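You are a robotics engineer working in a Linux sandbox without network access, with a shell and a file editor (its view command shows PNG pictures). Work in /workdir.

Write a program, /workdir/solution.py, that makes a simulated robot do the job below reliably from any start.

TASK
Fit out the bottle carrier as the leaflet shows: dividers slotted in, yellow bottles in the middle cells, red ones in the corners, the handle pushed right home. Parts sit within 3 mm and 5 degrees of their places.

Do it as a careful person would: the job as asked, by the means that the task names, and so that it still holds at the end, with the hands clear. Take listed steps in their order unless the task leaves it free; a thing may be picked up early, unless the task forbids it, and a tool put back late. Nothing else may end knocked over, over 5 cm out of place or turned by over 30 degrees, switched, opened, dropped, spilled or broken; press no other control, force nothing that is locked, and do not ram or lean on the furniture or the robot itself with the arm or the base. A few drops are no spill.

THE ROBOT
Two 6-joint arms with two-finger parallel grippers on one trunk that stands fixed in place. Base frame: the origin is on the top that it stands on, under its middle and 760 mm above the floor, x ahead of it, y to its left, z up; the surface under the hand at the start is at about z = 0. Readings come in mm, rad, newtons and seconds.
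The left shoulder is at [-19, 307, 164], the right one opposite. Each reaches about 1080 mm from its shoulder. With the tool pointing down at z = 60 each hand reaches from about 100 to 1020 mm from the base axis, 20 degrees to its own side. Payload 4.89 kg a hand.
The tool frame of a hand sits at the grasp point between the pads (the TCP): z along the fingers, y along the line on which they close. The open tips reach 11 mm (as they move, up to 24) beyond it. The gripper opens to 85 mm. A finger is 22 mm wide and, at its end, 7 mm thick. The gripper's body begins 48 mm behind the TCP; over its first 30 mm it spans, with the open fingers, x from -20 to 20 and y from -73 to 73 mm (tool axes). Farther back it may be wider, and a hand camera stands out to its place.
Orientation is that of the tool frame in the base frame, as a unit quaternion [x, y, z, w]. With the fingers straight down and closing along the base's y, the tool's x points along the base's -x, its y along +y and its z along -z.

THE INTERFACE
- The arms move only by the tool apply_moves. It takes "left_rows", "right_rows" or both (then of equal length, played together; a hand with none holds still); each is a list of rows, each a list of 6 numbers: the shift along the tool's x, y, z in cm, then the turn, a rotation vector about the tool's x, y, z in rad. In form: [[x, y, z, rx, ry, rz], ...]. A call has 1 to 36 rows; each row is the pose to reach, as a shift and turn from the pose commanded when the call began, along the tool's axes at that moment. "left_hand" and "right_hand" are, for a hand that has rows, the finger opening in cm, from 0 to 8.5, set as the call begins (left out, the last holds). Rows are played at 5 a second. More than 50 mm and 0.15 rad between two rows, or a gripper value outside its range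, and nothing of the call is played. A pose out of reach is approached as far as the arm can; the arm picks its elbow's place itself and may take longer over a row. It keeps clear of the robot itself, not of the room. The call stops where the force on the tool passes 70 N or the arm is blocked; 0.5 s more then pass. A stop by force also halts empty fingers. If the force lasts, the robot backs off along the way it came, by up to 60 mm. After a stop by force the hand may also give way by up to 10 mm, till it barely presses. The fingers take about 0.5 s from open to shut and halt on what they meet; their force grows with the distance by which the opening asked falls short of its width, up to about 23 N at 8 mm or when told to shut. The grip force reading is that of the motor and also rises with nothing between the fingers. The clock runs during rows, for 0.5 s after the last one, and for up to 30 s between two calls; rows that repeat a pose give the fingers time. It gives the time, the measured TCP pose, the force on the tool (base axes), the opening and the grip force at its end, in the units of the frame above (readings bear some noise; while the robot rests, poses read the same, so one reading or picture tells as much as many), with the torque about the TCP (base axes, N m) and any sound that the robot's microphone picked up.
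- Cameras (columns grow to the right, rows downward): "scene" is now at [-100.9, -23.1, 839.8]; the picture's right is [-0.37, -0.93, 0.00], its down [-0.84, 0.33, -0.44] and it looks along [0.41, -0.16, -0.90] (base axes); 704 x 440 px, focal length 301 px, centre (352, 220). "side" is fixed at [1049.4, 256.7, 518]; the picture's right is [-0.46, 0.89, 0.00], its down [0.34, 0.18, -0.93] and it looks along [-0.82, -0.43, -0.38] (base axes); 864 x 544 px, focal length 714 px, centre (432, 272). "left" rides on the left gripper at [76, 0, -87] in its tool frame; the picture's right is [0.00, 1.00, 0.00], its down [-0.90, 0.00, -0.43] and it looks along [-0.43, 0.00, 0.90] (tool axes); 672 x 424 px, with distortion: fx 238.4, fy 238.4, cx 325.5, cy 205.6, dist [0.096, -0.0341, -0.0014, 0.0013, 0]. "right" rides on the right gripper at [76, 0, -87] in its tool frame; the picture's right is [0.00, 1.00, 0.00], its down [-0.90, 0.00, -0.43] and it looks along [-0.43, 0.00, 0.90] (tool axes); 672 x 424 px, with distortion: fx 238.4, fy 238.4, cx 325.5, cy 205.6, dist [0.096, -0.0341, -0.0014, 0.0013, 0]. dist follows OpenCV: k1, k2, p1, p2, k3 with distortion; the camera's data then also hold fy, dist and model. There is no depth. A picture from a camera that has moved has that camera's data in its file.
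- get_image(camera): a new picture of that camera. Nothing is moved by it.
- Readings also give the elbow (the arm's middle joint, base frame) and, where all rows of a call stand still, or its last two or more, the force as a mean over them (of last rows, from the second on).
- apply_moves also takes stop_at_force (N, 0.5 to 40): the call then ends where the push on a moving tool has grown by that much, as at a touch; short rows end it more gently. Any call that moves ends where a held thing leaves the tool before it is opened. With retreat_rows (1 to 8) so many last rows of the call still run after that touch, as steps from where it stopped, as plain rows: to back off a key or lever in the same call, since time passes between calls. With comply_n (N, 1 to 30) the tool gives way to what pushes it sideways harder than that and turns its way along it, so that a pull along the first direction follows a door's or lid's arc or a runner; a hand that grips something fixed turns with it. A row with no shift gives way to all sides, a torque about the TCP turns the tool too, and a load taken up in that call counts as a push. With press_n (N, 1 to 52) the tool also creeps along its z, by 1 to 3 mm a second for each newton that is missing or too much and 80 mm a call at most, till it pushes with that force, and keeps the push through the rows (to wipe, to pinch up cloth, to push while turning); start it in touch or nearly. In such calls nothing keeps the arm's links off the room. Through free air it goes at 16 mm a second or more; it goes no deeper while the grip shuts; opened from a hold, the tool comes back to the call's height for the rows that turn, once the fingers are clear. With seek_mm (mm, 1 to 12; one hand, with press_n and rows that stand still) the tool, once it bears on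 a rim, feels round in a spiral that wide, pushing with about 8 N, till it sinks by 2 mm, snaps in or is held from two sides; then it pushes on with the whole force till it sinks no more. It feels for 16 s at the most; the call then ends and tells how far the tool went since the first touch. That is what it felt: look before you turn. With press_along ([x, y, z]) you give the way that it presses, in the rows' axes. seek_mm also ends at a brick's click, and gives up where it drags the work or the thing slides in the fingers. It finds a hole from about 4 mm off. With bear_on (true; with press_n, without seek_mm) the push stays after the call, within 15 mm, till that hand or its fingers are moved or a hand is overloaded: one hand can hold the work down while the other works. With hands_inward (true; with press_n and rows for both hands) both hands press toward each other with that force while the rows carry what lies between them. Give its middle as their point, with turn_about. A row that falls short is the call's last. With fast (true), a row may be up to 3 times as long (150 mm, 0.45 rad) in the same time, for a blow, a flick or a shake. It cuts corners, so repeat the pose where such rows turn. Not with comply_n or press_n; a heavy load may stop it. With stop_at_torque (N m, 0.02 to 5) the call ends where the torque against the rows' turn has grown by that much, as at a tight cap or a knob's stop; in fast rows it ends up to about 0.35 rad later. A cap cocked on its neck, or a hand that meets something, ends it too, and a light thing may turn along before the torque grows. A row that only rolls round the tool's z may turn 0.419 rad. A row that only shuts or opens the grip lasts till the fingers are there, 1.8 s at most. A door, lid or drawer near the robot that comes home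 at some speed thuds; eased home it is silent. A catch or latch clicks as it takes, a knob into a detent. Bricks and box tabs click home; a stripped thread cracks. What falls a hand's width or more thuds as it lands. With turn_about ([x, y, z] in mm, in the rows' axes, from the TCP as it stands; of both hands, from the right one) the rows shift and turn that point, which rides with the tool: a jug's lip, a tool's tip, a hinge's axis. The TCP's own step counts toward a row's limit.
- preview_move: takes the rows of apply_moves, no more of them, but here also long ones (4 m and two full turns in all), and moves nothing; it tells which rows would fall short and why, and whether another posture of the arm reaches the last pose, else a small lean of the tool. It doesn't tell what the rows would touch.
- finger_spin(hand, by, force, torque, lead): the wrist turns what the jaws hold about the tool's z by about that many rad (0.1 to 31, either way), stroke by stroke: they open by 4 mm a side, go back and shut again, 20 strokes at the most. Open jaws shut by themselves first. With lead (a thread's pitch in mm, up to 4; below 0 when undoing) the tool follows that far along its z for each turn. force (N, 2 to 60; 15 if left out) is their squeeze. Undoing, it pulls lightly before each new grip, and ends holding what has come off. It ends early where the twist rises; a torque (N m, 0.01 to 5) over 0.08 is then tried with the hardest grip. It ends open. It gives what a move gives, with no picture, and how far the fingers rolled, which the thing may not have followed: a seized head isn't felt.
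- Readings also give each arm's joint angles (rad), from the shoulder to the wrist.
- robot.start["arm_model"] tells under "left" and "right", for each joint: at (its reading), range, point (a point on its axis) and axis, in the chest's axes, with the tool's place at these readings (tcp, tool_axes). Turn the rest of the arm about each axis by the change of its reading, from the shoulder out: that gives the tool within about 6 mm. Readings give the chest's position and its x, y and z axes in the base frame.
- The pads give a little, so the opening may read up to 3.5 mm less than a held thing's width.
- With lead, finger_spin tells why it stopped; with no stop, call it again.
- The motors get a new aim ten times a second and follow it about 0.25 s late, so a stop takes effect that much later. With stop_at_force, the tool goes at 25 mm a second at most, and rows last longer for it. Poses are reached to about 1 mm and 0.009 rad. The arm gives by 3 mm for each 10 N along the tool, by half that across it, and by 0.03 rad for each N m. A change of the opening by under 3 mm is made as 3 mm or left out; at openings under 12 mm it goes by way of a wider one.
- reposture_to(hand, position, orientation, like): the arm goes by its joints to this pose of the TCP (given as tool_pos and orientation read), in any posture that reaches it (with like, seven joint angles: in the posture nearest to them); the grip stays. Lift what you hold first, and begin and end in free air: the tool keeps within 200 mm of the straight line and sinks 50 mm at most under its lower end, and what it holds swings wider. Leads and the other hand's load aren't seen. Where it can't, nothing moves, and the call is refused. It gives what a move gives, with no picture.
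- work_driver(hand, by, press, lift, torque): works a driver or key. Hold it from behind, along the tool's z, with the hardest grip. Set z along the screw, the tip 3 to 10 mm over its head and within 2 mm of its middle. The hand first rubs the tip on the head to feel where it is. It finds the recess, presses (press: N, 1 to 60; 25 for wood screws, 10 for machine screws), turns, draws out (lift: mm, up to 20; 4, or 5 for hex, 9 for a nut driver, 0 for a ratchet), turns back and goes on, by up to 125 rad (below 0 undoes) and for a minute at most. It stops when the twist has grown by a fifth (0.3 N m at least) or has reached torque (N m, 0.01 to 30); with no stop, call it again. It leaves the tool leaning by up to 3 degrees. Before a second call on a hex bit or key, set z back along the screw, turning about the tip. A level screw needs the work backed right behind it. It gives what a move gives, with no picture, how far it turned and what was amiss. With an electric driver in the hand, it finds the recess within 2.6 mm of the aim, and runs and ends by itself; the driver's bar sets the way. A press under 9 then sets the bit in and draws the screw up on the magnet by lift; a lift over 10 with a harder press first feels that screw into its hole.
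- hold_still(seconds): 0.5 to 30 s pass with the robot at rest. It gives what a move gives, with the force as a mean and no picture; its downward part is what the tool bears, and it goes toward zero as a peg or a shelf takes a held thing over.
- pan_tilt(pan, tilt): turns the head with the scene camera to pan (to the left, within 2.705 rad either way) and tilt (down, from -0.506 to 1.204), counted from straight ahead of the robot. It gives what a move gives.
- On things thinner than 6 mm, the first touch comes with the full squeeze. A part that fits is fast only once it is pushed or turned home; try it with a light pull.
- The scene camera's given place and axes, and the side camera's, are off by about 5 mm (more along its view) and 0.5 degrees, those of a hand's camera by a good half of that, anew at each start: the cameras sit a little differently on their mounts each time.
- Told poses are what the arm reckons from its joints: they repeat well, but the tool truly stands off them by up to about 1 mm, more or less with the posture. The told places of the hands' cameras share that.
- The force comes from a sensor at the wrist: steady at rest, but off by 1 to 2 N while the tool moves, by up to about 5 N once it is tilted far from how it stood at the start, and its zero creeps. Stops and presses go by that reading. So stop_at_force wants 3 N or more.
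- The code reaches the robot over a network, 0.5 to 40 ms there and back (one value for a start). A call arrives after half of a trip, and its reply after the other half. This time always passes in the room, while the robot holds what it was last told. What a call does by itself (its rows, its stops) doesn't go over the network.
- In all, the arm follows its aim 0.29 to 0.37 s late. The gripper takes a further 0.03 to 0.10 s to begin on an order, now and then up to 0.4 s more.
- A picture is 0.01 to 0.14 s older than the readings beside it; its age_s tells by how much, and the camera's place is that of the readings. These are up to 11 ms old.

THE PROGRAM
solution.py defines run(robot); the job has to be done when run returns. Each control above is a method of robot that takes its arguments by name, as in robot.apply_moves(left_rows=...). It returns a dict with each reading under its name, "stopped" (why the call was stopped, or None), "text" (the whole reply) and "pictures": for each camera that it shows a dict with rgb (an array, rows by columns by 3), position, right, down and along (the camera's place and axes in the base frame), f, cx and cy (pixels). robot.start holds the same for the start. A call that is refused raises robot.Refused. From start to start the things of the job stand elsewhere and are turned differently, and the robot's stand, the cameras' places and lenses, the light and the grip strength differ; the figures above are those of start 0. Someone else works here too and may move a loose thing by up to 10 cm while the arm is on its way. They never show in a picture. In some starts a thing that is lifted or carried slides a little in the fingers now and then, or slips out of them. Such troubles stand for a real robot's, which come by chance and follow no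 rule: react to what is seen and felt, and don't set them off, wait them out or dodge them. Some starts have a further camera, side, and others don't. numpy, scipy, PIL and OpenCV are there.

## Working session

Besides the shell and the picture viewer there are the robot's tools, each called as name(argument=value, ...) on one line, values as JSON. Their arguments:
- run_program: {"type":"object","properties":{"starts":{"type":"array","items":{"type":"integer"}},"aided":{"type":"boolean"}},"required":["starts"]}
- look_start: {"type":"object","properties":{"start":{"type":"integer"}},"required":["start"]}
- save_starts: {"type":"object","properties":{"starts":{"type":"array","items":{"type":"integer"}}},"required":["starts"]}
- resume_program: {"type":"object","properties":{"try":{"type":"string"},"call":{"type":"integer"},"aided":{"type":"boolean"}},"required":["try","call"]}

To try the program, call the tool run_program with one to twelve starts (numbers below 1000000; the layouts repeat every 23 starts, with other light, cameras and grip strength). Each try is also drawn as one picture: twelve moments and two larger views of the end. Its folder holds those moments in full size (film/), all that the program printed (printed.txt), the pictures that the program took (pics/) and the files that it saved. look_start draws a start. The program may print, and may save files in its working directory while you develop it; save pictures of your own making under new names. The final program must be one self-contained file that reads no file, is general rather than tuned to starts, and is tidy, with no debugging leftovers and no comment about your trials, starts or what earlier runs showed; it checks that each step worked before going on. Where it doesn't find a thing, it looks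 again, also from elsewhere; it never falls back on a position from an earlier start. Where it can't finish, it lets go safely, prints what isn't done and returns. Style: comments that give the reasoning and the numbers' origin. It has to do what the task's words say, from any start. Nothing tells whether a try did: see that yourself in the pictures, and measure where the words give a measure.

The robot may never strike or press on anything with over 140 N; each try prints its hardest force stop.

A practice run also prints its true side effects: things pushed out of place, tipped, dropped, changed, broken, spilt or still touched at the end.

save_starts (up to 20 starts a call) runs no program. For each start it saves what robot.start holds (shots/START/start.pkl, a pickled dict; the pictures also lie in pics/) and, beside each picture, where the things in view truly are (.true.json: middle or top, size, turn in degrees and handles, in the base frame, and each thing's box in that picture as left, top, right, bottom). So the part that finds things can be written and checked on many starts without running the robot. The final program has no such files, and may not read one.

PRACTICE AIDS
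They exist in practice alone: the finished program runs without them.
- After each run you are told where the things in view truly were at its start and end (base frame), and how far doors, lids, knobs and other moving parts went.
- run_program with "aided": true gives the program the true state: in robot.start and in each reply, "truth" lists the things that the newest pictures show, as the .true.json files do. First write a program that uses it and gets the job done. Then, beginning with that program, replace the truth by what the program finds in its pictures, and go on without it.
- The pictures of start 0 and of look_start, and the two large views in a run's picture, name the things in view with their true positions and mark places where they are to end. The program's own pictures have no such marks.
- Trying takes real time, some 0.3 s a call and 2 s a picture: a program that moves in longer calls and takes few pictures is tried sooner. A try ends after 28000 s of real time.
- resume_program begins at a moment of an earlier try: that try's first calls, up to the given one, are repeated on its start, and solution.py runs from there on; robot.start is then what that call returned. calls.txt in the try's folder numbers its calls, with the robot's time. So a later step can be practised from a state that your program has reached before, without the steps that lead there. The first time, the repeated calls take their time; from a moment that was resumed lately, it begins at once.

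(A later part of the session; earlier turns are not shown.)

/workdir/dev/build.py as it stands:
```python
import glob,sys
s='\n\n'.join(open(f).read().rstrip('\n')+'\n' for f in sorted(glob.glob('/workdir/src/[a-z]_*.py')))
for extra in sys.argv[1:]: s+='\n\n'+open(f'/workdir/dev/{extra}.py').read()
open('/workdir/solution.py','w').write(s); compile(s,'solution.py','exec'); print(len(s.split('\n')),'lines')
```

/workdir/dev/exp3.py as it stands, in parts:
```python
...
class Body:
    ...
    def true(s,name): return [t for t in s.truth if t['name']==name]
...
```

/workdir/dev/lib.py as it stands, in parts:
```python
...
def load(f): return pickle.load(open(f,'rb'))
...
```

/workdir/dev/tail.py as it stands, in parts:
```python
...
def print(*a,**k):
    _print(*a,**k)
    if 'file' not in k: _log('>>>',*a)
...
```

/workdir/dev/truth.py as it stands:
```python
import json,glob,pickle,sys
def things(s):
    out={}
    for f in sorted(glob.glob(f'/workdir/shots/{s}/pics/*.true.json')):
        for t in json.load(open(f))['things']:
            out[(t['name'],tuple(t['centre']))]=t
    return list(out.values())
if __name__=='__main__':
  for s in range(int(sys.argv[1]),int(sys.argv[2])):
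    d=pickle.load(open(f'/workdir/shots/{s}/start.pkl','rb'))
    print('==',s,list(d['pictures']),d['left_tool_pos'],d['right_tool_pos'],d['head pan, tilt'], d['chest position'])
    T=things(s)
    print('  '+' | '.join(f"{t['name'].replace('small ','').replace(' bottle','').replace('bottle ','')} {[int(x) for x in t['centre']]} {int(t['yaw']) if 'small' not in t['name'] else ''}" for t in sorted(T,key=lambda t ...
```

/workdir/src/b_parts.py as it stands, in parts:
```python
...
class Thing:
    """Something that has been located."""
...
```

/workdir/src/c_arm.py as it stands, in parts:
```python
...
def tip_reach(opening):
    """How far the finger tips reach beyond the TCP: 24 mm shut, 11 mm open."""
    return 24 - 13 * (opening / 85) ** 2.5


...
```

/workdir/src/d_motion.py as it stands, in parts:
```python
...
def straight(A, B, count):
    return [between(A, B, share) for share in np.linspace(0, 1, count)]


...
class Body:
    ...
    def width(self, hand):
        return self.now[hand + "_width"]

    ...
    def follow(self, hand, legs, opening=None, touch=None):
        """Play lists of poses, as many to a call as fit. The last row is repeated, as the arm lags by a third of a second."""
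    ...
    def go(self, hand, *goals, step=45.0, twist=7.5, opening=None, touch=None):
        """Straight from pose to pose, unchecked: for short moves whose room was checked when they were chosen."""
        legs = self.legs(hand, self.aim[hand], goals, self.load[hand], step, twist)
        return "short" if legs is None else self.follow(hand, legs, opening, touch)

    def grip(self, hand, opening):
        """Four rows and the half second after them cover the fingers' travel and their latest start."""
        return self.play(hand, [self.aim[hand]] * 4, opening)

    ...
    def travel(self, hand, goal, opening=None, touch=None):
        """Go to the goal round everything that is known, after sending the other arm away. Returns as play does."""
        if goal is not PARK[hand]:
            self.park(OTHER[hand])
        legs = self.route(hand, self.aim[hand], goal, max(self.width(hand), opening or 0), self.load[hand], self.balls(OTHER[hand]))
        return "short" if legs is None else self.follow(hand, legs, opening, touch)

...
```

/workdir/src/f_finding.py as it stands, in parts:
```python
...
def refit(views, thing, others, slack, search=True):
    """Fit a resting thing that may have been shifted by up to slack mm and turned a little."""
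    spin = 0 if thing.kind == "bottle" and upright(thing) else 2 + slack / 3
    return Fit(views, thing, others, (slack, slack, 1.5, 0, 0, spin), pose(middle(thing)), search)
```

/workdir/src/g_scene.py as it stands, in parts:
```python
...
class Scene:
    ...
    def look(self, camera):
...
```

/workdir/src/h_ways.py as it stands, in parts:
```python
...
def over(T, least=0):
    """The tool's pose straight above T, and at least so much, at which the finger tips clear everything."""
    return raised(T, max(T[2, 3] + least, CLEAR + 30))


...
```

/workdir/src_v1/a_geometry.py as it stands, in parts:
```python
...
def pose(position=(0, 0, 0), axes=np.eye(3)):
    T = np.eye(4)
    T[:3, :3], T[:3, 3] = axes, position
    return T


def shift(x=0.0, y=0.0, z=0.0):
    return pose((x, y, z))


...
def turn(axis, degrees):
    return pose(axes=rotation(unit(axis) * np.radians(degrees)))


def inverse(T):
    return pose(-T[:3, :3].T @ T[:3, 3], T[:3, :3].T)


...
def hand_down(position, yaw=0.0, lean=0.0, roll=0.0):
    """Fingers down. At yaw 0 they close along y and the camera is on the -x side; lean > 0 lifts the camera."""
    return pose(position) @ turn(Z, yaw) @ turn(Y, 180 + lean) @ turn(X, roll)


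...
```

resume_program(try="022_start6", call=94, aided=true)

```text
start 6: the program ran to its end; ended at 323 s after 40 calls; force stops 0; side effects: none; picture: runs/023_start6/film.png
truly, at the start (base frame, mm): long divider middle [376.0, 159.0, 52.0], turned -92.0 degrees; short divider middle [253.0, 173.0, 60.0], turned -2.0 degrees; short divider middle [250.0, 83.0, 60.0], turned -2.0 degrees; carrier handle middle [149.0, 164.0, 31.0], turned 178.0 degrees; small red bottle middle [318.0, -409.0, 97.0], turned -107.0 degrees; small yellow bottle middle [304.0, -496.0, 97.0], turned -94.0 degrees; small red bottle middle [436.0, -365.0, 28.0], turned -162.0 degrees; small red bottle middle [223.0, -498.0, 97.0], turned -107.0 degrees; small yellow bottle middle [224.0, -321.0, 97.0], turned -90.0 degrees; small red bottle middle [224.0, -409.0, 97.0], turned -73.0 degrees; bottle carrier middle [225.0, -117.0, 110.0], turned -90.0 degrees; bottle board middle [270.0, -409.0, 7.0], turned -90.0 degrees; divider board middle [271.0, 162.0, 19.0], turned -92.0 degrees; glass middle [606.0, 121.0, 45.0], turned 166.0 degrees; water carafe middle [610.0, 228.0, 105.0], turned 180.0 degrees; bottle carrier leaflet middle [561.0, -445.0, 133.0], turned -89.0 degrees
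truly, at the end (base frame, mm): long divider middle [225.0, -117.0, 46.0], turned -90.0 degrees; short divider middle [411.0, -106.0, 3.0], turned -14.0 degrees; short divider middle [225.0, -150.0, 54.0], turned 0.0 degrees; carrier handle middle [149.0, 164.0, 31.0], turned 178.0 degrees; small red bottle middle [318.0, -409.0, 97.0], turned -107.0 degrees; small yellow bottle middle [304.0, -496.0, 97.0], turned -94.0 degrees; small red bottle middle [436.0, -365.0, 28.0], turned -162.0 degrees; small red bottle middle [223.0, -498.0, 97.0], turned -107.0 degrees; small yellow bottle middle [224.0, -321.0, 97.0], turned -90.0 degrees; small red bottle middle [224.0, -409.0, 97.0], turned -73.0 degrees; bottle carrier middle [225.0, -117.0, 110.0], turned -90.0 degrees; bottle board middle [270.0, -409.0, 7.0], turned -90.0 degrees; bottle carrier leaflet middle [561.0, -445.0, 133.0], turned -89.0 degrees; divider board middle [271.0, 162.0, 19.0], turned -92.0 degrees; glass middle [606.0, 121.0, 45.0], turned 166.0 degrees
start [([410.0, -140.0, 3.0], -14.0, 90)] [400.0, -286.0, 730.1] [3.3, -2.0, 1.0]
None
touched
table at 0.2500155207667163
pushed [([410.0, -138.0, 3.0], -14.0, 90)] [396.3, -193.9, 21.9] [-0.4, 0.4, -0.3]
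up 1 [([411.0, -135.0, 3.0], -14.0, 90)] [397.3, -190.4, 23.9] [-0.2, 0.1, -0.1]
up 2 [([412.0, -132.0, 3.0], -14.0, 90)] [398.1, -187.5, 25.8] [-0.4, -0.2, -0.8]
up 3 [([412.0, -131.0, 3.0], -14.0, 90)] [398.9, -185.0, 27.3] [-0.3, 0.1, -0.5]
up 4 [([412.0, -131.0, 3.0], -14.0, 90)] [399.2, -181.7, 29.7] [0.0, -0.4, -0.2]
off [([412.0, -131.0, 3.0], -14.0, 90)] [398.1, -188.7, 60.4] [0.2, 0.7, -0.7]
touched
[0.7, -0.2, 3.3]
drag 1 [([411.0, -122.0, 3.0], -14.0, 90)] [412.9, -123.1, 27.3] [0.8, -1.0, 1.9]
drag 2 [([411.0, -115.0, 3.0], -14.0, 90)] [412.9, -115.4, 27.5] [-0.7, -1.3, 3.4]
drag 3 [([411.0, -106.0, 3.0], -14.0, 90)] [413.0, -106.9, 27.5] [0.4, -2.5, 3.6]
[-0.2, 0.1, 0.3]
touched
[0.4, -0.3, 2.1]
bare drag 1 [([411.0, -106.0, 3.0], -14.0, 90)] [386.2, -224.6, 20.7] [0.2, -0.2, -0.2]
bare drag 2 [([411.0, -106.0, 3.0], -14.0, 90)] [386.4, -217.7, 21.0] [0.3, -1.8, 3.1]
bare drag 3 [([411.0, -106.0, 3.0], -14.0, 90)] [386.3, -208.9, 21.0] [-0.1, -1.5, 3.7]
[0.1, 0.1, -0.1]
```

```bash
cd /workdir/dev; cat > x_flat.py <<'E'
def truth(job,tag):
    job.scene.look('right')
    t=[t for t in _S['truth'] if t['name']=='short divider' and t['centre'][0]>310]
    print(tag,[(x['centre'],x['yaw'],x['tilt']) for x in t],job.body.now['right_tool_pos'],job.body.now['right_force'],job.body.width('right'))
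    return t[0] if t else None
def trial(job):
    b=job.body; hand='right'; job.scene.look('scene')
    t=[t for t in _S['truth'] if t['name']=='short divider' and t['centre'][0]>310][0]
    P=pose((*t['centre'][:2],3))@turn(Z,t['yaw']+180)@shift(0,-46,0)@turn(X,-90)
    part=Thing('short',P)
    tip=tip_reach(52)
    def tool(z,lean=45): return part.pose@turn(X,90)@hand_down((0,64,z),180,lean)@shift(11,0,-tip)
    print(b.travel(hand,over(tool(0)),58))
    for z in (100,40):
        b.go(hand,tool(z)); v=job.scene.look(hand); f=refit([v],part,job.scene.things,5); part.pose=f.pose; print(f.support,f.count,f.numbers)
    b.go(hand,tool(10)); print(b.go(hand,tool(-3),step=3,touch=5)); z0=(b.tool(hand)@shift(-11,0,tip))[2,3]; print('corner at',z0)
    truth(job,'down')
    b.go(hand,shift(0,0,0.8)@b.tool(hand)); b.grip(hand,0); truth(job,'shut')
    G=inverse(part.pose)@b.tool(hand)
    b.go(hand,shift(0,0,40)@b.aim[hand],step=12); truth(job,'lifted')
    b.go(hand,shift(0,0,80)@b.aim[hand],step=12); truth(job,'lifted')
    R=part.pose@shift(0,0,46)
    U=pose((*R[:2,3],62.5),R[:3,:3])@turn(Z,90)@shift(0,0,-46)
    if (U@G)[2,2]>0: U=pose((*R[:2,3],62.5),R[:3,:3])@turn(Z,-90)@shift(0,0,-46)
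    A=b.aim[hand]; B=shift(0,0,60)@U@G
    print(b.follow(hand,[straight(A,B,20)[1:]])); truth(job,'turned')
    b.go(hand,shift(0,0,15)@U@G); print(b.go(hand,shift(0,0,-6)@U@G,touch=8)); truth(job,'down')
    b.grip(hand,64); truth(job,'open')
    b.go(hand,b.aim[hand]@shift(0,0,-50),step=15); truth(job,'away')
E
python resume.py 022_start6 29 x_flat
```

```text
1836 lines
try 022_start6 call 94
```

resume_program(try="022_start6", call=94, aided=true)

```text
start 6: the program ran to its end; ended at 301 s after 25 calls; force stops 0; side effects: none; picture: runs/024_start6/film.png
truly, at the start (base frame, mm): long divider middle [376.0, 159.0, 52.0], turned -92.0 degrees; short divider middle [253.0, 173.0, 60.0], turned -2.0 degrees; short divider middle [250.0, 83.0, 60.0], turned -2.0 degrees; carrier handle middle [149.0, 164.0, 31.0], turned 178.0 degrees; small red bottle middle [318.0, -409.0, 97.0], turned -107.0 degrees; small yellow bottle middle [304.0, -496.0, 97.0], turned -94.0 degrees; small red bottle middle [436.0, -365.0, 28.0], turned -162.0 degrees; small red bottle middle [223.0, -498.0, 97.0], turned -107.0 degrees; small yellow bottle middle [224.0, -321.0, 97.0], turned -90.0 degrees; small red bottle middle [224.0, -409.0, 97.0], turned -73.0 degrees; bottle carrier middle [225.0, -117.0, 110.0], turned -90.0 degrees; bottle board middle [270.0, -409.0, 7.0], turned -90.0 degrees; divider board middle [271.0, 162.0, 19.0], turned -92.0 degrees; glass middle [606.0, 121.0, 45.0], turned 166.0 degrees; water carafe middle [610.0, 228.0, 105.0], turned 180.0 degrees; bottle carrier leaflet middle [561.0, -445.0, 133.0], turned -89.0 degrees
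truly, at the end (base frame, mm): long divider middle [224.0, -106.0, 46.0], turned -90.0 degrees; short divider middle [411.0, -139.0, 3.0], turned -15.0 degrees; short divider middle [224.0, -140.0, 54.0], turned 0.0 degrees; carrier handle middle [149.0, 164.0, 31.0], turned 178.0 degrees; small red bottle middle [318.0, -409.0, 97.0], turned -107.0 degrees; small yellow bottle middle [304.0, -496.0, 97.0], turned -94.0 degrees; small red bottle middle [436.0, -365.0, 28.0], turned -162.0 degrees; small red bottle middle [223.0, -498.0, 97.0], turned -107.0 degrees; small yellow bottle middle [224.0, -321.0, 97.0], turned -90.0 degrees; small red bottle middle [224.0, -409.0, 97.0], turned -73.0 degrees; bottle carrier middle [224.0, -106.0, 110.0], turned -90.0 degrees; bottle board middle [270.0, -409.0, 7.0], turned -90.0 degrees; divider board middle [271.0, 162.0, 19.0], turned -92.0 degrees; bottle carrier leaflet middle [565.0, -458.0, 133.0], turned -91.0 degrees; glass middle [606.0, 121.0, 45.0], turned 166.0 degrees
None
0.756679297577251 110 [ 0.16952276 -0.49035273  0.11319072 -0.57379965]
0.7273443745242225 90 [ 0.3667904   0.22350899 -0.09212499 -0.08732396]
touched
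corner at 3.4392111006113986
down [([410.0, -140.0, 3.0], -14.0, 90)] [412.5, -159.5, 25.5] [-3.2, 0.2, -0.4] 58.0
shut [([410.0, -139.0, 3.0], -14.0, 90)] [412.6, -159.6, 26.7] [-3.0, 0.0, -0.9] 54.1
lifted [([410.0, -139.0, 43.0], -14.0, 90)] [412.4, -159.5, 66.7] [-3.2, -0.7, -2.3] 54.1
lifted [([411.0, -139.0, 3.0], -15.0, 90)] [413.1, -159.1, 143.4] [-2.4, -0.3, -1.2] 0.0
touched
turned [([411.0, -139.0, 3.0], -15.0, 90)] [384.8, -152.1, 132.3] [2.2, -0.5, 0.7] 0.0
touched
down [([411.0, -139.0, 3.0], -15.0, 90)] [385.6, -160.2, 132.7] [1.7, -0.6, 0.0] 0.0
open [([411.0, -139.0, 3.0], -15.0, 90)] [385.7, -160.6, 132.8] [1.6, -0.3, -0.1] 64.0
away [([411.0, -139.0, 3.0], -15.0, 90)] [353.3, -152.8, 169.7] [2.8, -0.8, 0.6] 64.0
```

```bash
cd /workdir/dev; grep -n "left the tool" ../runs/024_start6/log.txt | cut -c1-250; cat > x_flat.py <<'E'
def truth(job,tag):
    job.scene.look('right')
    t=[t for t in _S['truth'] if t['name']=='short divider' and t['centre'][0]>310]
    print(tag,[(x['centre'],x['yaw'],x['tilt']) for x in t],job.body.now['right_tool_pos'],job.body.now['right_force'],job.body.width('right'))
    return t[0] if t else None
def trial(job):
    b=job.body; hand='right'; job.scene.look('scene')
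    t=[t for t in _S['truth'] if t['name']=='short divider' and t['centre'][0]>310][0]
    P=pose((*t['centre'][:2],3))@turn(Z,t['yaw']+180)@shift(0,-46,0)@turn(X,-90)
    part=Thing('short',P)
    tip=tip_reach(54)
    def tool(z,lean=45): return part.pose@turn(X,90)@hand_down((0,65,z),180,lean)@shift(11,0,-tip)
    print(b.travel(hand,over(tool(0)),60))
    for rise,op in ((0.8,0),(0,0),(0,51)):
        b.grip(hand,60)
        for z in (100,40):
            b.go(hand,tool(z)); v=job.scene.look(hand); f=refit([v],part,job.scene.things,5); part.pose=f.pose
        b.go(hand,tool(10)); print(b.go(hand,tool(-3),step=3,touch=5)); z0=(b.tool(hand)@shift(-11,0,tip))[2,3]; print('corner at',z0)
        b.go(hand,shift(0,0,rise)@b.tool(hand)); b.grip(hand,op); truth(job,'shut'); A=b.aim[hand]
        print(b.go(hand,shift(0,0,15)@b.aim[hand],step=12)); truth(job,'lifted')
        for k in range(3):
            b.now=b.robot.hold_still(seconds=6); truth(job,'held')
        b.go(hand,A,touch=5)
    # a finger lengthwise in the slot
    b.grip(hand,60); b.go(hand,tool(60)); op=66; tip=tip_reach(op)
    def tool2(x,z): return part.pose@turn(X,90)@hand_down((x,19,z),90,0)@shift(0,0,-tip)
    print(b.travel(hand,tool2(36.4,100),op))
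    for z in (100,40):
        b.go(hand,tool2(36.4,z)); v=job.scene.look(hand); f=refit([v],part,job.scene.things,5); part.pose=f.pose
    for dx in (0,.3,-.3,.6,-.6,.9,-.9,1.2,-1.2):
        b.go(hand,tool2(36.4+dx,8)); b.go(hand,tool2(36.4+dx,-5),step=3,touch=4); print(dx,(b.tool(hand)@shift(0,0,tip))[2,3],b.width(hand)); b.go(hand,tool2(36.4+dx,8))
    truth(job,'end')
E
python resume.py 022_start6 29 x_flat
```

```text
25:  r t289.0 n10 f p[413.1, -159.1, 143.4] F[-2.4, -0.3, -1.2] M[0.12, -0.12, -0.02] w0.0 trial<_run heard: thud stopped in row 9 (right hand): the held thing left the tool; the commanded pose is now the measured one
1839 lines
try 022_start6 call 94
```

resume_program(try="022_start6", call=94, aided=true)

```text
start 6: the program ran to its end; ended at 436 s after 94 calls; force stops 0; side effects: none; picture: runs/025_start6/film.png
truly, at the start (base frame, mm): long divider middle [376.0, 159.0, 52.0], turned -92.0 degrees; short divider middle [253.0, 173.0, 60.0], turned -2.0 degrees; short divider middle [250.0, 83.0, 60.0], turned -2.0 degrees; carrier handle middle [149.0, 164.0, 31.0], turned 178.0 degrees; small red bottle middle [318.0, -409.0, 97.0], turned -107.0 degrees; small yellow bottle middle [304.0, -496.0, 97.0], turned -94.0 degrees; small red bottle middle [436.0, -365.0, 28.0], turned -162.0 degrees; small red bottle middle [223.0, -498.0, 97.0], turned -107.0 degrees; small yellow bottle middle [224.0, -321.0, 97.0], turned -90.0 degrees; small red bottle middle [224.0, -409.0, 97.0], turned -73.0 degrees; bottle carrier middle [225.0, -117.0, 110.0], turned -90.0 degrees; bottle board middle [270.0, -409.0, 7.0], turned -90.0 degrees; divider board middle [271.0, 162.0, 19.0], turned -92.0 degrees;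 glass middle [606.0, 121.0, 45.0], turned 166.0 degrees; water carafe middle [610.0, 228.0, 105.0], turned 180.0 degrees; bottle carrier leaflet middle [561.0, -445.0, 133.0], turned -89.0 degrees
truly, at the end (base frame, mm): long divider middle [225.0, -117.0, 46.0], turned -90.0 degrees; short divider middle [410.0, -141.0, 3.0], turned -15.0 degrees; short divider middle [225.0, -150.0, 54.0], turned 0.0 degrees; carrier handle middle [149.0, 164.0, 31.0], turned 178.0 degrees; small red bottle middle [318.0, -409.0, 97.0], turned -107.0 degrees; small yellow bottle middle [304.0, -496.0, 97.0], turned -94.0 degrees; small red bottle middle [436.0, -365.0, 28.0], turned -162.0 degrees; small red bottle middle [223.0, -498.0, 97.0], turned -107.0 degrees; small yellow bottle middle [224.0, -321.0, 97.0], turned -90.0 degrees; small red bottle middle [224.0, -409.0, 97.0], turned -73.0 degrees; bottle carrier middle [225.0, -117.0, 110.0], turned -90.0 degrees; divider board middle [271.0, 162.0, 19.0], turned -92.0 degrees; glass middle [606.0, 121.0, 45.0], turned 166.0 degrees; bottle board middle [270.0, -409.0, 7.0], turned -90.0 degrees; bottle carrier leaflet middle [565.0, -460.0, 133.0], turned -91.0 degrees; water carafe middle [610.0, 228.0, 105.0], turned 180.0 degrees
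None
touched
corner at 3.2167081500458927
shut [([410.0, -140.0, 3.0], -14.0, 90)] [412.2, -159.7, 26.2] [-3.0, 0.8, 0.1] 54.1
None
lifted [([410.0, -140.0, 18.0], -14.0, 90)] [411.7, -160.1, 40.8] [-3.2, 0.5, -1.6] 54.1
held [([410.0, -140.0, 17.0], -14.0, 90)] [411.7, -160.1, 40.7] [-3.6, 0.5, -1.5] 54.1
held [([410.0, -140.0, 17.0], -14.0, 90)] [411.7, -160.1, 40.7] [-3.2, 0.5, -1.6] 54.1
held [([410.0, -140.0, 17.0], -14.0, 90)] [411.7, -160.1, 40.7] [-3.2, 0.3, -1.7] 54.1
touched
corner at 2.5285543731653206
shut [([410.0, -140.0, 3.0], -15.0, 90)] [411.5, -160.4, 24.6] [-2.8, 0.1, -0.1] 54.1
None
lifted [([410.0, -140.0, 18.0], -15.0, 90)] [411.4, -160.5, 39.7] [-2.9, -0.1, -1.3] 54.1
held [([410.0, -140.0, 18.0], -15.0, 90)] [411.4, -160.5, 39.6] [-2.7, -0.2, -1.2] 54.1
held [([410.0, -140.0, 18.0], -15.0, 90)] [411.4, -160.5, 39.6] [-2.9, -0.1, -1.4] 54.1
held [([410.0, -140.0, 18.0], -15.0, 90)] [411.4, -160.5, 39.6] [-3.1, -0.2, -1.2] 54.1
touched
corner at 2.8291520767960456
shut [([410.0, -141.0, 3.0], -15.0, 90)] [411.3, -160.7, 24.7] [-2.6, -0.4, -0.9] 54.1
None
lifted [([409.0, -141.0, 18.0], -15.0, 90)] [410.9, -160.9, 39.9] [-2.8, 0.0, -1.4] 54.1
held [([409.0, -141.0, 18.0], -15.0, 90)] [410.9, -160.9, 39.9] [-3.1, 0.0, -1.3] 54.1
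held [([409.0, -141.0, 18.0], -15.0, 90)] [410.9, -160.9, 39.9] [-2.6, -0.1, -1.3] 54.1
held [([409.0, -141.0, 18.0], -15.0, 90)] [410.9, -160.9, 39.9] [-3.1, 0.0, -1.5] 54.1
None
0 4.506636897052733 66.3
0.3 4.406500159002356 66.3
-0.3 4.306500163274347 66.3
0.6 5.806910361328256 66.3
-0.6 5.206500200845422 66.3
0.9 5.606500175925692 66.3
-0.9 4.906739547878054 66.3
1.2 5.706500134280002 66.3
-1.2 4.30650013428 66.3
end [([410.0, -141.0, 3.0], -15.0, 90)] [382.1, -105.2, 29.0] [-0.6, 0.1, -0.2] 66.3
```

```bash
cd /workdir/dev; cat > q.py <<'E'
import json,glob,collections
import numpy as np
D=collections.defaultdict(list)
for n in range(23):
    seen={}
    for f in glob.glob(f'/workdir/shots/{n}/**/*.true.json',recursive=True):
        j=json.load(open(f)); j=j['things'] if isinstance(j,dict) else j
        for t in j: seen[t['name']]=t
    for k,t in seen.items():
        if 'small' in k or 'divider' in k and 'board' not in k or 'handle' in k: continue
        D[k].append([*t.get('centre',t.get('middle')),*t['size'],t['yaw']])
for k,v in D.items():
    v=np.array(v); print(k,len(v),v.min(0),v.max(0))
E
python q.py; ls ../shots/6 ../shots/6/pics
```

```text
bottle board 20 [ 257. -409.    7.  250.  190.   14.  -94.] [ 272. -287.    7.  250.  190.   14.  -87.]
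bottle carrier leaflet 21 [ 539. -490.  133.  420.  193.  265.  -92.] [ 561. -364.  133.  420.  193.  265.  -87.]
glass 23 [ 557.   77.   45.   68.   65.   90. -180.] [614. 222.  45.  68.  65.  90. 179.]
bottle carrier 19 [ 224. -117.  110.  212.  142.  220.  -90.] [225. -17. 110. 212. 142. 220. -90.]
water carafe 22 [ 610.  228.  105.  104.  101.  211. -180.] [610. 328. 105. 104. 101. 211. 180.]
divider board 16 [268. 144.  19. 260. 280.  38. -93.] [305. 269.  19. 260. 280.  38. -80.]
../shots/6:
pics
start.pkl

../shots/6/pics:
000_left.json
000_left.png
000_left.true.json
000_right.json
000_right.png
000_right.true.json
000_scene.json
000_scene.png
000_scene.true.json
000_side.json
000_side.png
000_side.true.json
```

View /workdir/runs/025_start6/film.png

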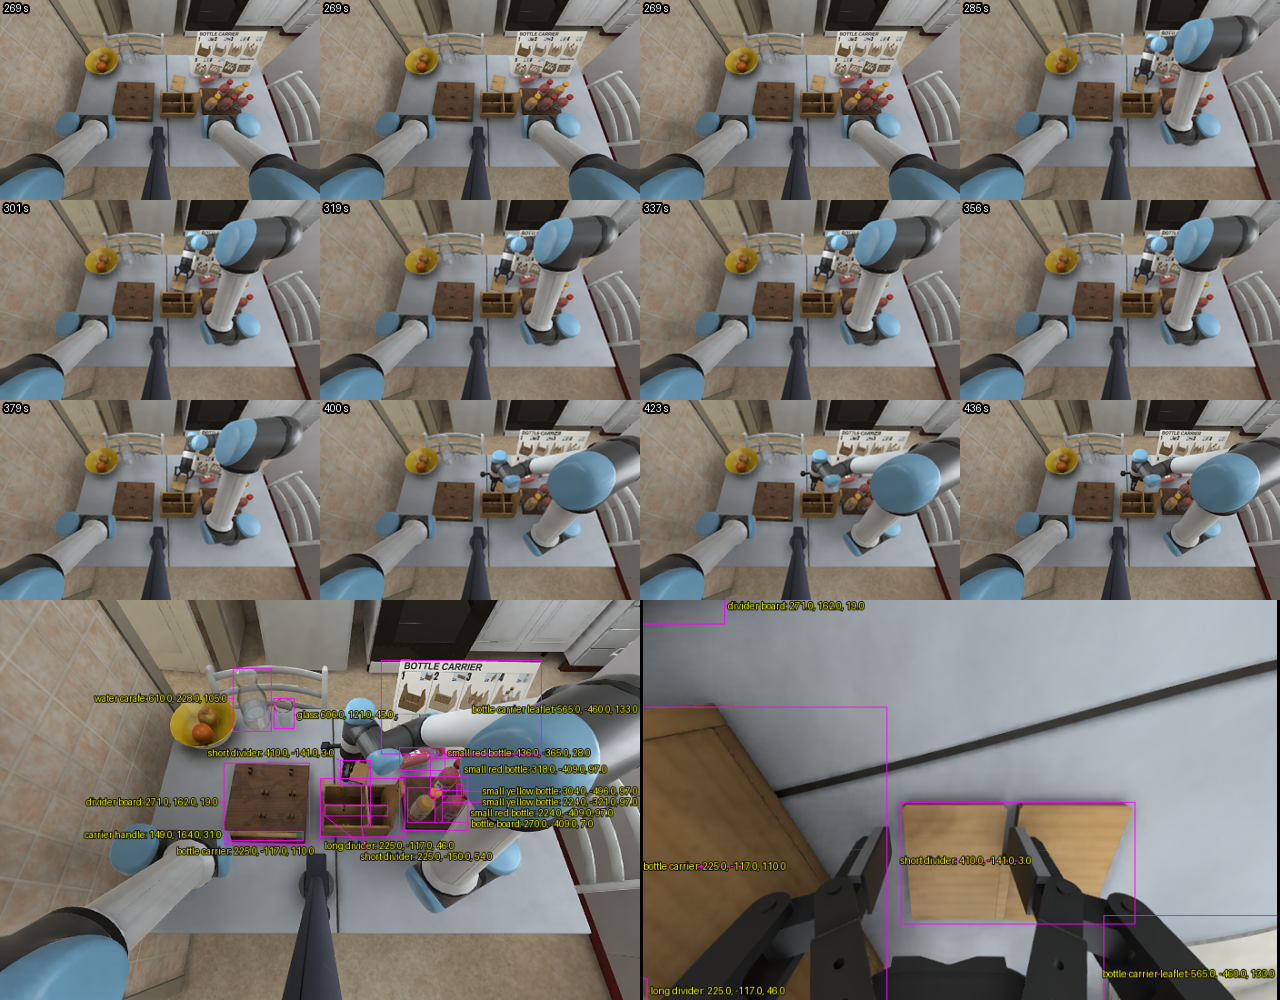

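```bash
cd /workdir/dev; cat sub.py; cat fake.py; cat fakerun.py
```

```text
def sub(f,a,b,n=1):
    f='/workdir/'+f; s=open(f).read(); assert s.count(a)>=1,(f,a); open(f,'w').write(s.replace(a,b,n))
"""Kinematic stand-in for the robot: checks row limits and planning without physics."""
import pickle,sys,time,numpy as np
sys.path.insert(0,'/workdir/dev'); sys.path.insert(0,'/workdir')
import truth
import solution as S
class Fake:
    class Refused(Exception): pass
    def __init__(s,n):
        s.start=pickle.load(open(f'/workdir/shots/{n}/start.pkl','rb')); s.start['truth']=truth.things(n); s.now=dict(s.start); s.now['text']=''; s.now['stopped']=None
        s.b=S.Body(s); s.T={h:s.b.tool(h) for h in S.HANDS}; s.t=0; s.calls=0
    def set(s,h,T):
        s.T[h]=T; q=s.b.arms[h].joints(T); assert q is not None
        s.now=dict(s.now); s.now[h+'_tool_pos']=T[:3,3].round(1).tolist(); s.now[h+'_orientation']=S.Rotation.from_matrix(T[:3,:3]).as_quat().tolist(); s.now[h+'_joint angles']=np.insert(q,2,0).tolist(); s.now['t']=round(s.t,1)
    def apply_moves(s,**a):
        h='left' if 'left_rows' in a else 'right'; rows=a[h+'_rows']; assert 1<=len(rows)<=36
        P=np.eye(4); s.calls+=1
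        for r in rows:
            Q=S.pose(np.array(r[:3])*10,S.rotation(r[3:])); d,g=S.gap(P,Q); assert d<=50 and g<=8.59,(d,g); P=Q
            s.t+=max(.2,d/25 if 'stop_at_force' in a else 0)
        s.t+=.5; s.set(h,s.T[h]@P)
        if h+'_hand' in a: s.now[h+'_width']=a[h+'_hand']*10 or 10
        return s.now
    def reposture_to(s,hand,position,orientation,like): s.set(hand,S.pose(position,S.Rotation.from_quat(orientation).as_matrix())); return s.now
    def pan_tilt(s,**a): return s.now
import sys,time,io,contextlib,numpy as np
sys.path.insert(0,'/workdir/dev')
import lib,types,truth,pickle
from lib import *
class Fake:
    class Refused(Exception): pass
    def __init__(s,n):
        s.start=pickle.load(open(f'/workdir/shots/{n}/start.pkl','rb')); s.now=dict(s.start); s.now['text']=''; s.now['stopped']=None
        s.b=Body(s); s.T={h:s.b.tool(h) for h in HANDS}; s.t=0; s.calls=0; s.n=n; s.w=10
    def set(s,h,T):
        s.T[h]=T; q=s.b.arms[h].joints(T); assert q is not None
        s.now=dict(s.now); s.now[h+'_tool_pos']=T[:3,3].round(1).tolist(); s.now[h+'_orientation']=Rotation.from_matrix(T[:3,:3]).as_quat().tolist(); s.now[h+'_joint angles']=np.insert(q,2,0).tolist(); s.now['t']=round(s.t,1)
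    def apply_moves(s,**a):
        h='left' if 'left_rows' in a else 'right'; rows=a[h+'_rows']; assert 1<=len(rows)<=36
        P=np.eye(4); s.calls+=1
        for r in rows:
            Q=pose(np.array(r[:3])*10,rotation(r[3:])); d,g=gap(P,Q); assert d<=50 and g<=8.59,(d,g); P=Q
            s.t+=max(.2,d/25 if 'stop_at_force' in a else 0)
        s.t+=.5; s.set(h,s.T[h]@P)
        if h+'_hand' in a: assert 0<=a[h+'_hand']<=8.5; s.now[h+'_width']=a[h+'_hand']*10 or s.w
        return s.now
    def reposture_to(s,hand,position,orientation,like): s.set(hand,pose(position,Rotation.from_quat(orientation).as_matrix())); return s.now
    def pan_tilt(s,**a): return s.now
LOG=[]
def survey(self,first=False):
    r=self.body.robot
    if not first: raise Stuck('resurvey')
    T=truth.things(r.n); th=true_things(T)
    for t in th:
        if t.kind=='bottle' and t.t['tilt']>45: t.pose=pose(t.t['centre'])@turn(Z,{6:-72,15:49}[r.n%23])@shift(-82.5)@ON_SIDE
    if not any(t.kind=='carrier' for t in th): th.append(Thing('carrier',pose((225,{228:-117,278:-67,328:-17}[[int(t['centre'][1]) for t in T if 'carafe' in t['name']][0]],0))@turn(Z,-90)))
    self.look_down(); self.things+=th; self.carrier=[t for t in th if t.kind=='carrier'][0]; self.move_carrier(self.carrier.pose)
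    for hand in('right','left'):
        a=len(self.look_from(hand,[hand_down(self.carrier.pose[:3,3]+290*Z,SIDE[hand]*yaw,10) for yaw in (0,90,-90)])),len(self.look_from(hand,self.lookouts(hand,False)))
        if a!=(3,2): LOG.append(('views',hand,a))
def look(self,camera):
    for hand,load in self.body.load.items():
        if load: load[0].pose=self.body.tool(hand)@inverse(load[1])
Scene.survey=survey; Scene.look=look; Scene.follow=lambda *a:True
class F:
    def __init__(s,views,thing,*a,**k): s.thing=thing; s.pose=thing.pose; s.support=1 if thing.kind!='handle' or len(a)<3 or abs(thing.pose[1,3]-(a[2][1,3]+101-BALANCED))<3 else .9; s.count=199
lib.Fit=F; lib.shows_knob=lambda *a:True
_shut=Job.shut
def shut(self,part,plan,hold): self.body.robot.w=hold.width; _shut(self,part,plan,hold)
Job.shut=shut
_press=Job.press
def press(self,*a): r=_press(self,*a); return r if r is None else 0
Job.press=press
_move=Job.move
def move(self,hand,*p,**k):
    if k.get('step')==2: assert self.body.legs(hand,self.body.aim[hand],[T@self.body.load[hand][1] for T in p],1,2); return 'touched'
    return _move(self,hand,*p,**k)
Job.move=move
_ch=lib.choose
def ch(body,hands,part,*a,**k):
    r=_ch(body,hands,part,*a,**k); LOG.append(f"{part.kind[0]}{r[1].hand[0].upper() if r[1] else ''}{r[0]:.0f}"+(f"/{angle_between((part.pose@r[1].hold)[:3,2],-Z):.0f}" if r[1] else '')); return r
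lib.choose=ch
if __name__=='__main__':
  for n in map(int,sys.argv[1:]):
    f=Fake(n); t=time.time(); o=io.StringIO(); LOG.clear()
    with contextlib.redirect_stdout(o): run(f)
    print(n,'t',round(f.t),'calls',f.calls,'cpu',round(time.time()-t),*LOG,o.getvalue().replace('\n',' | '),flush=True)
```

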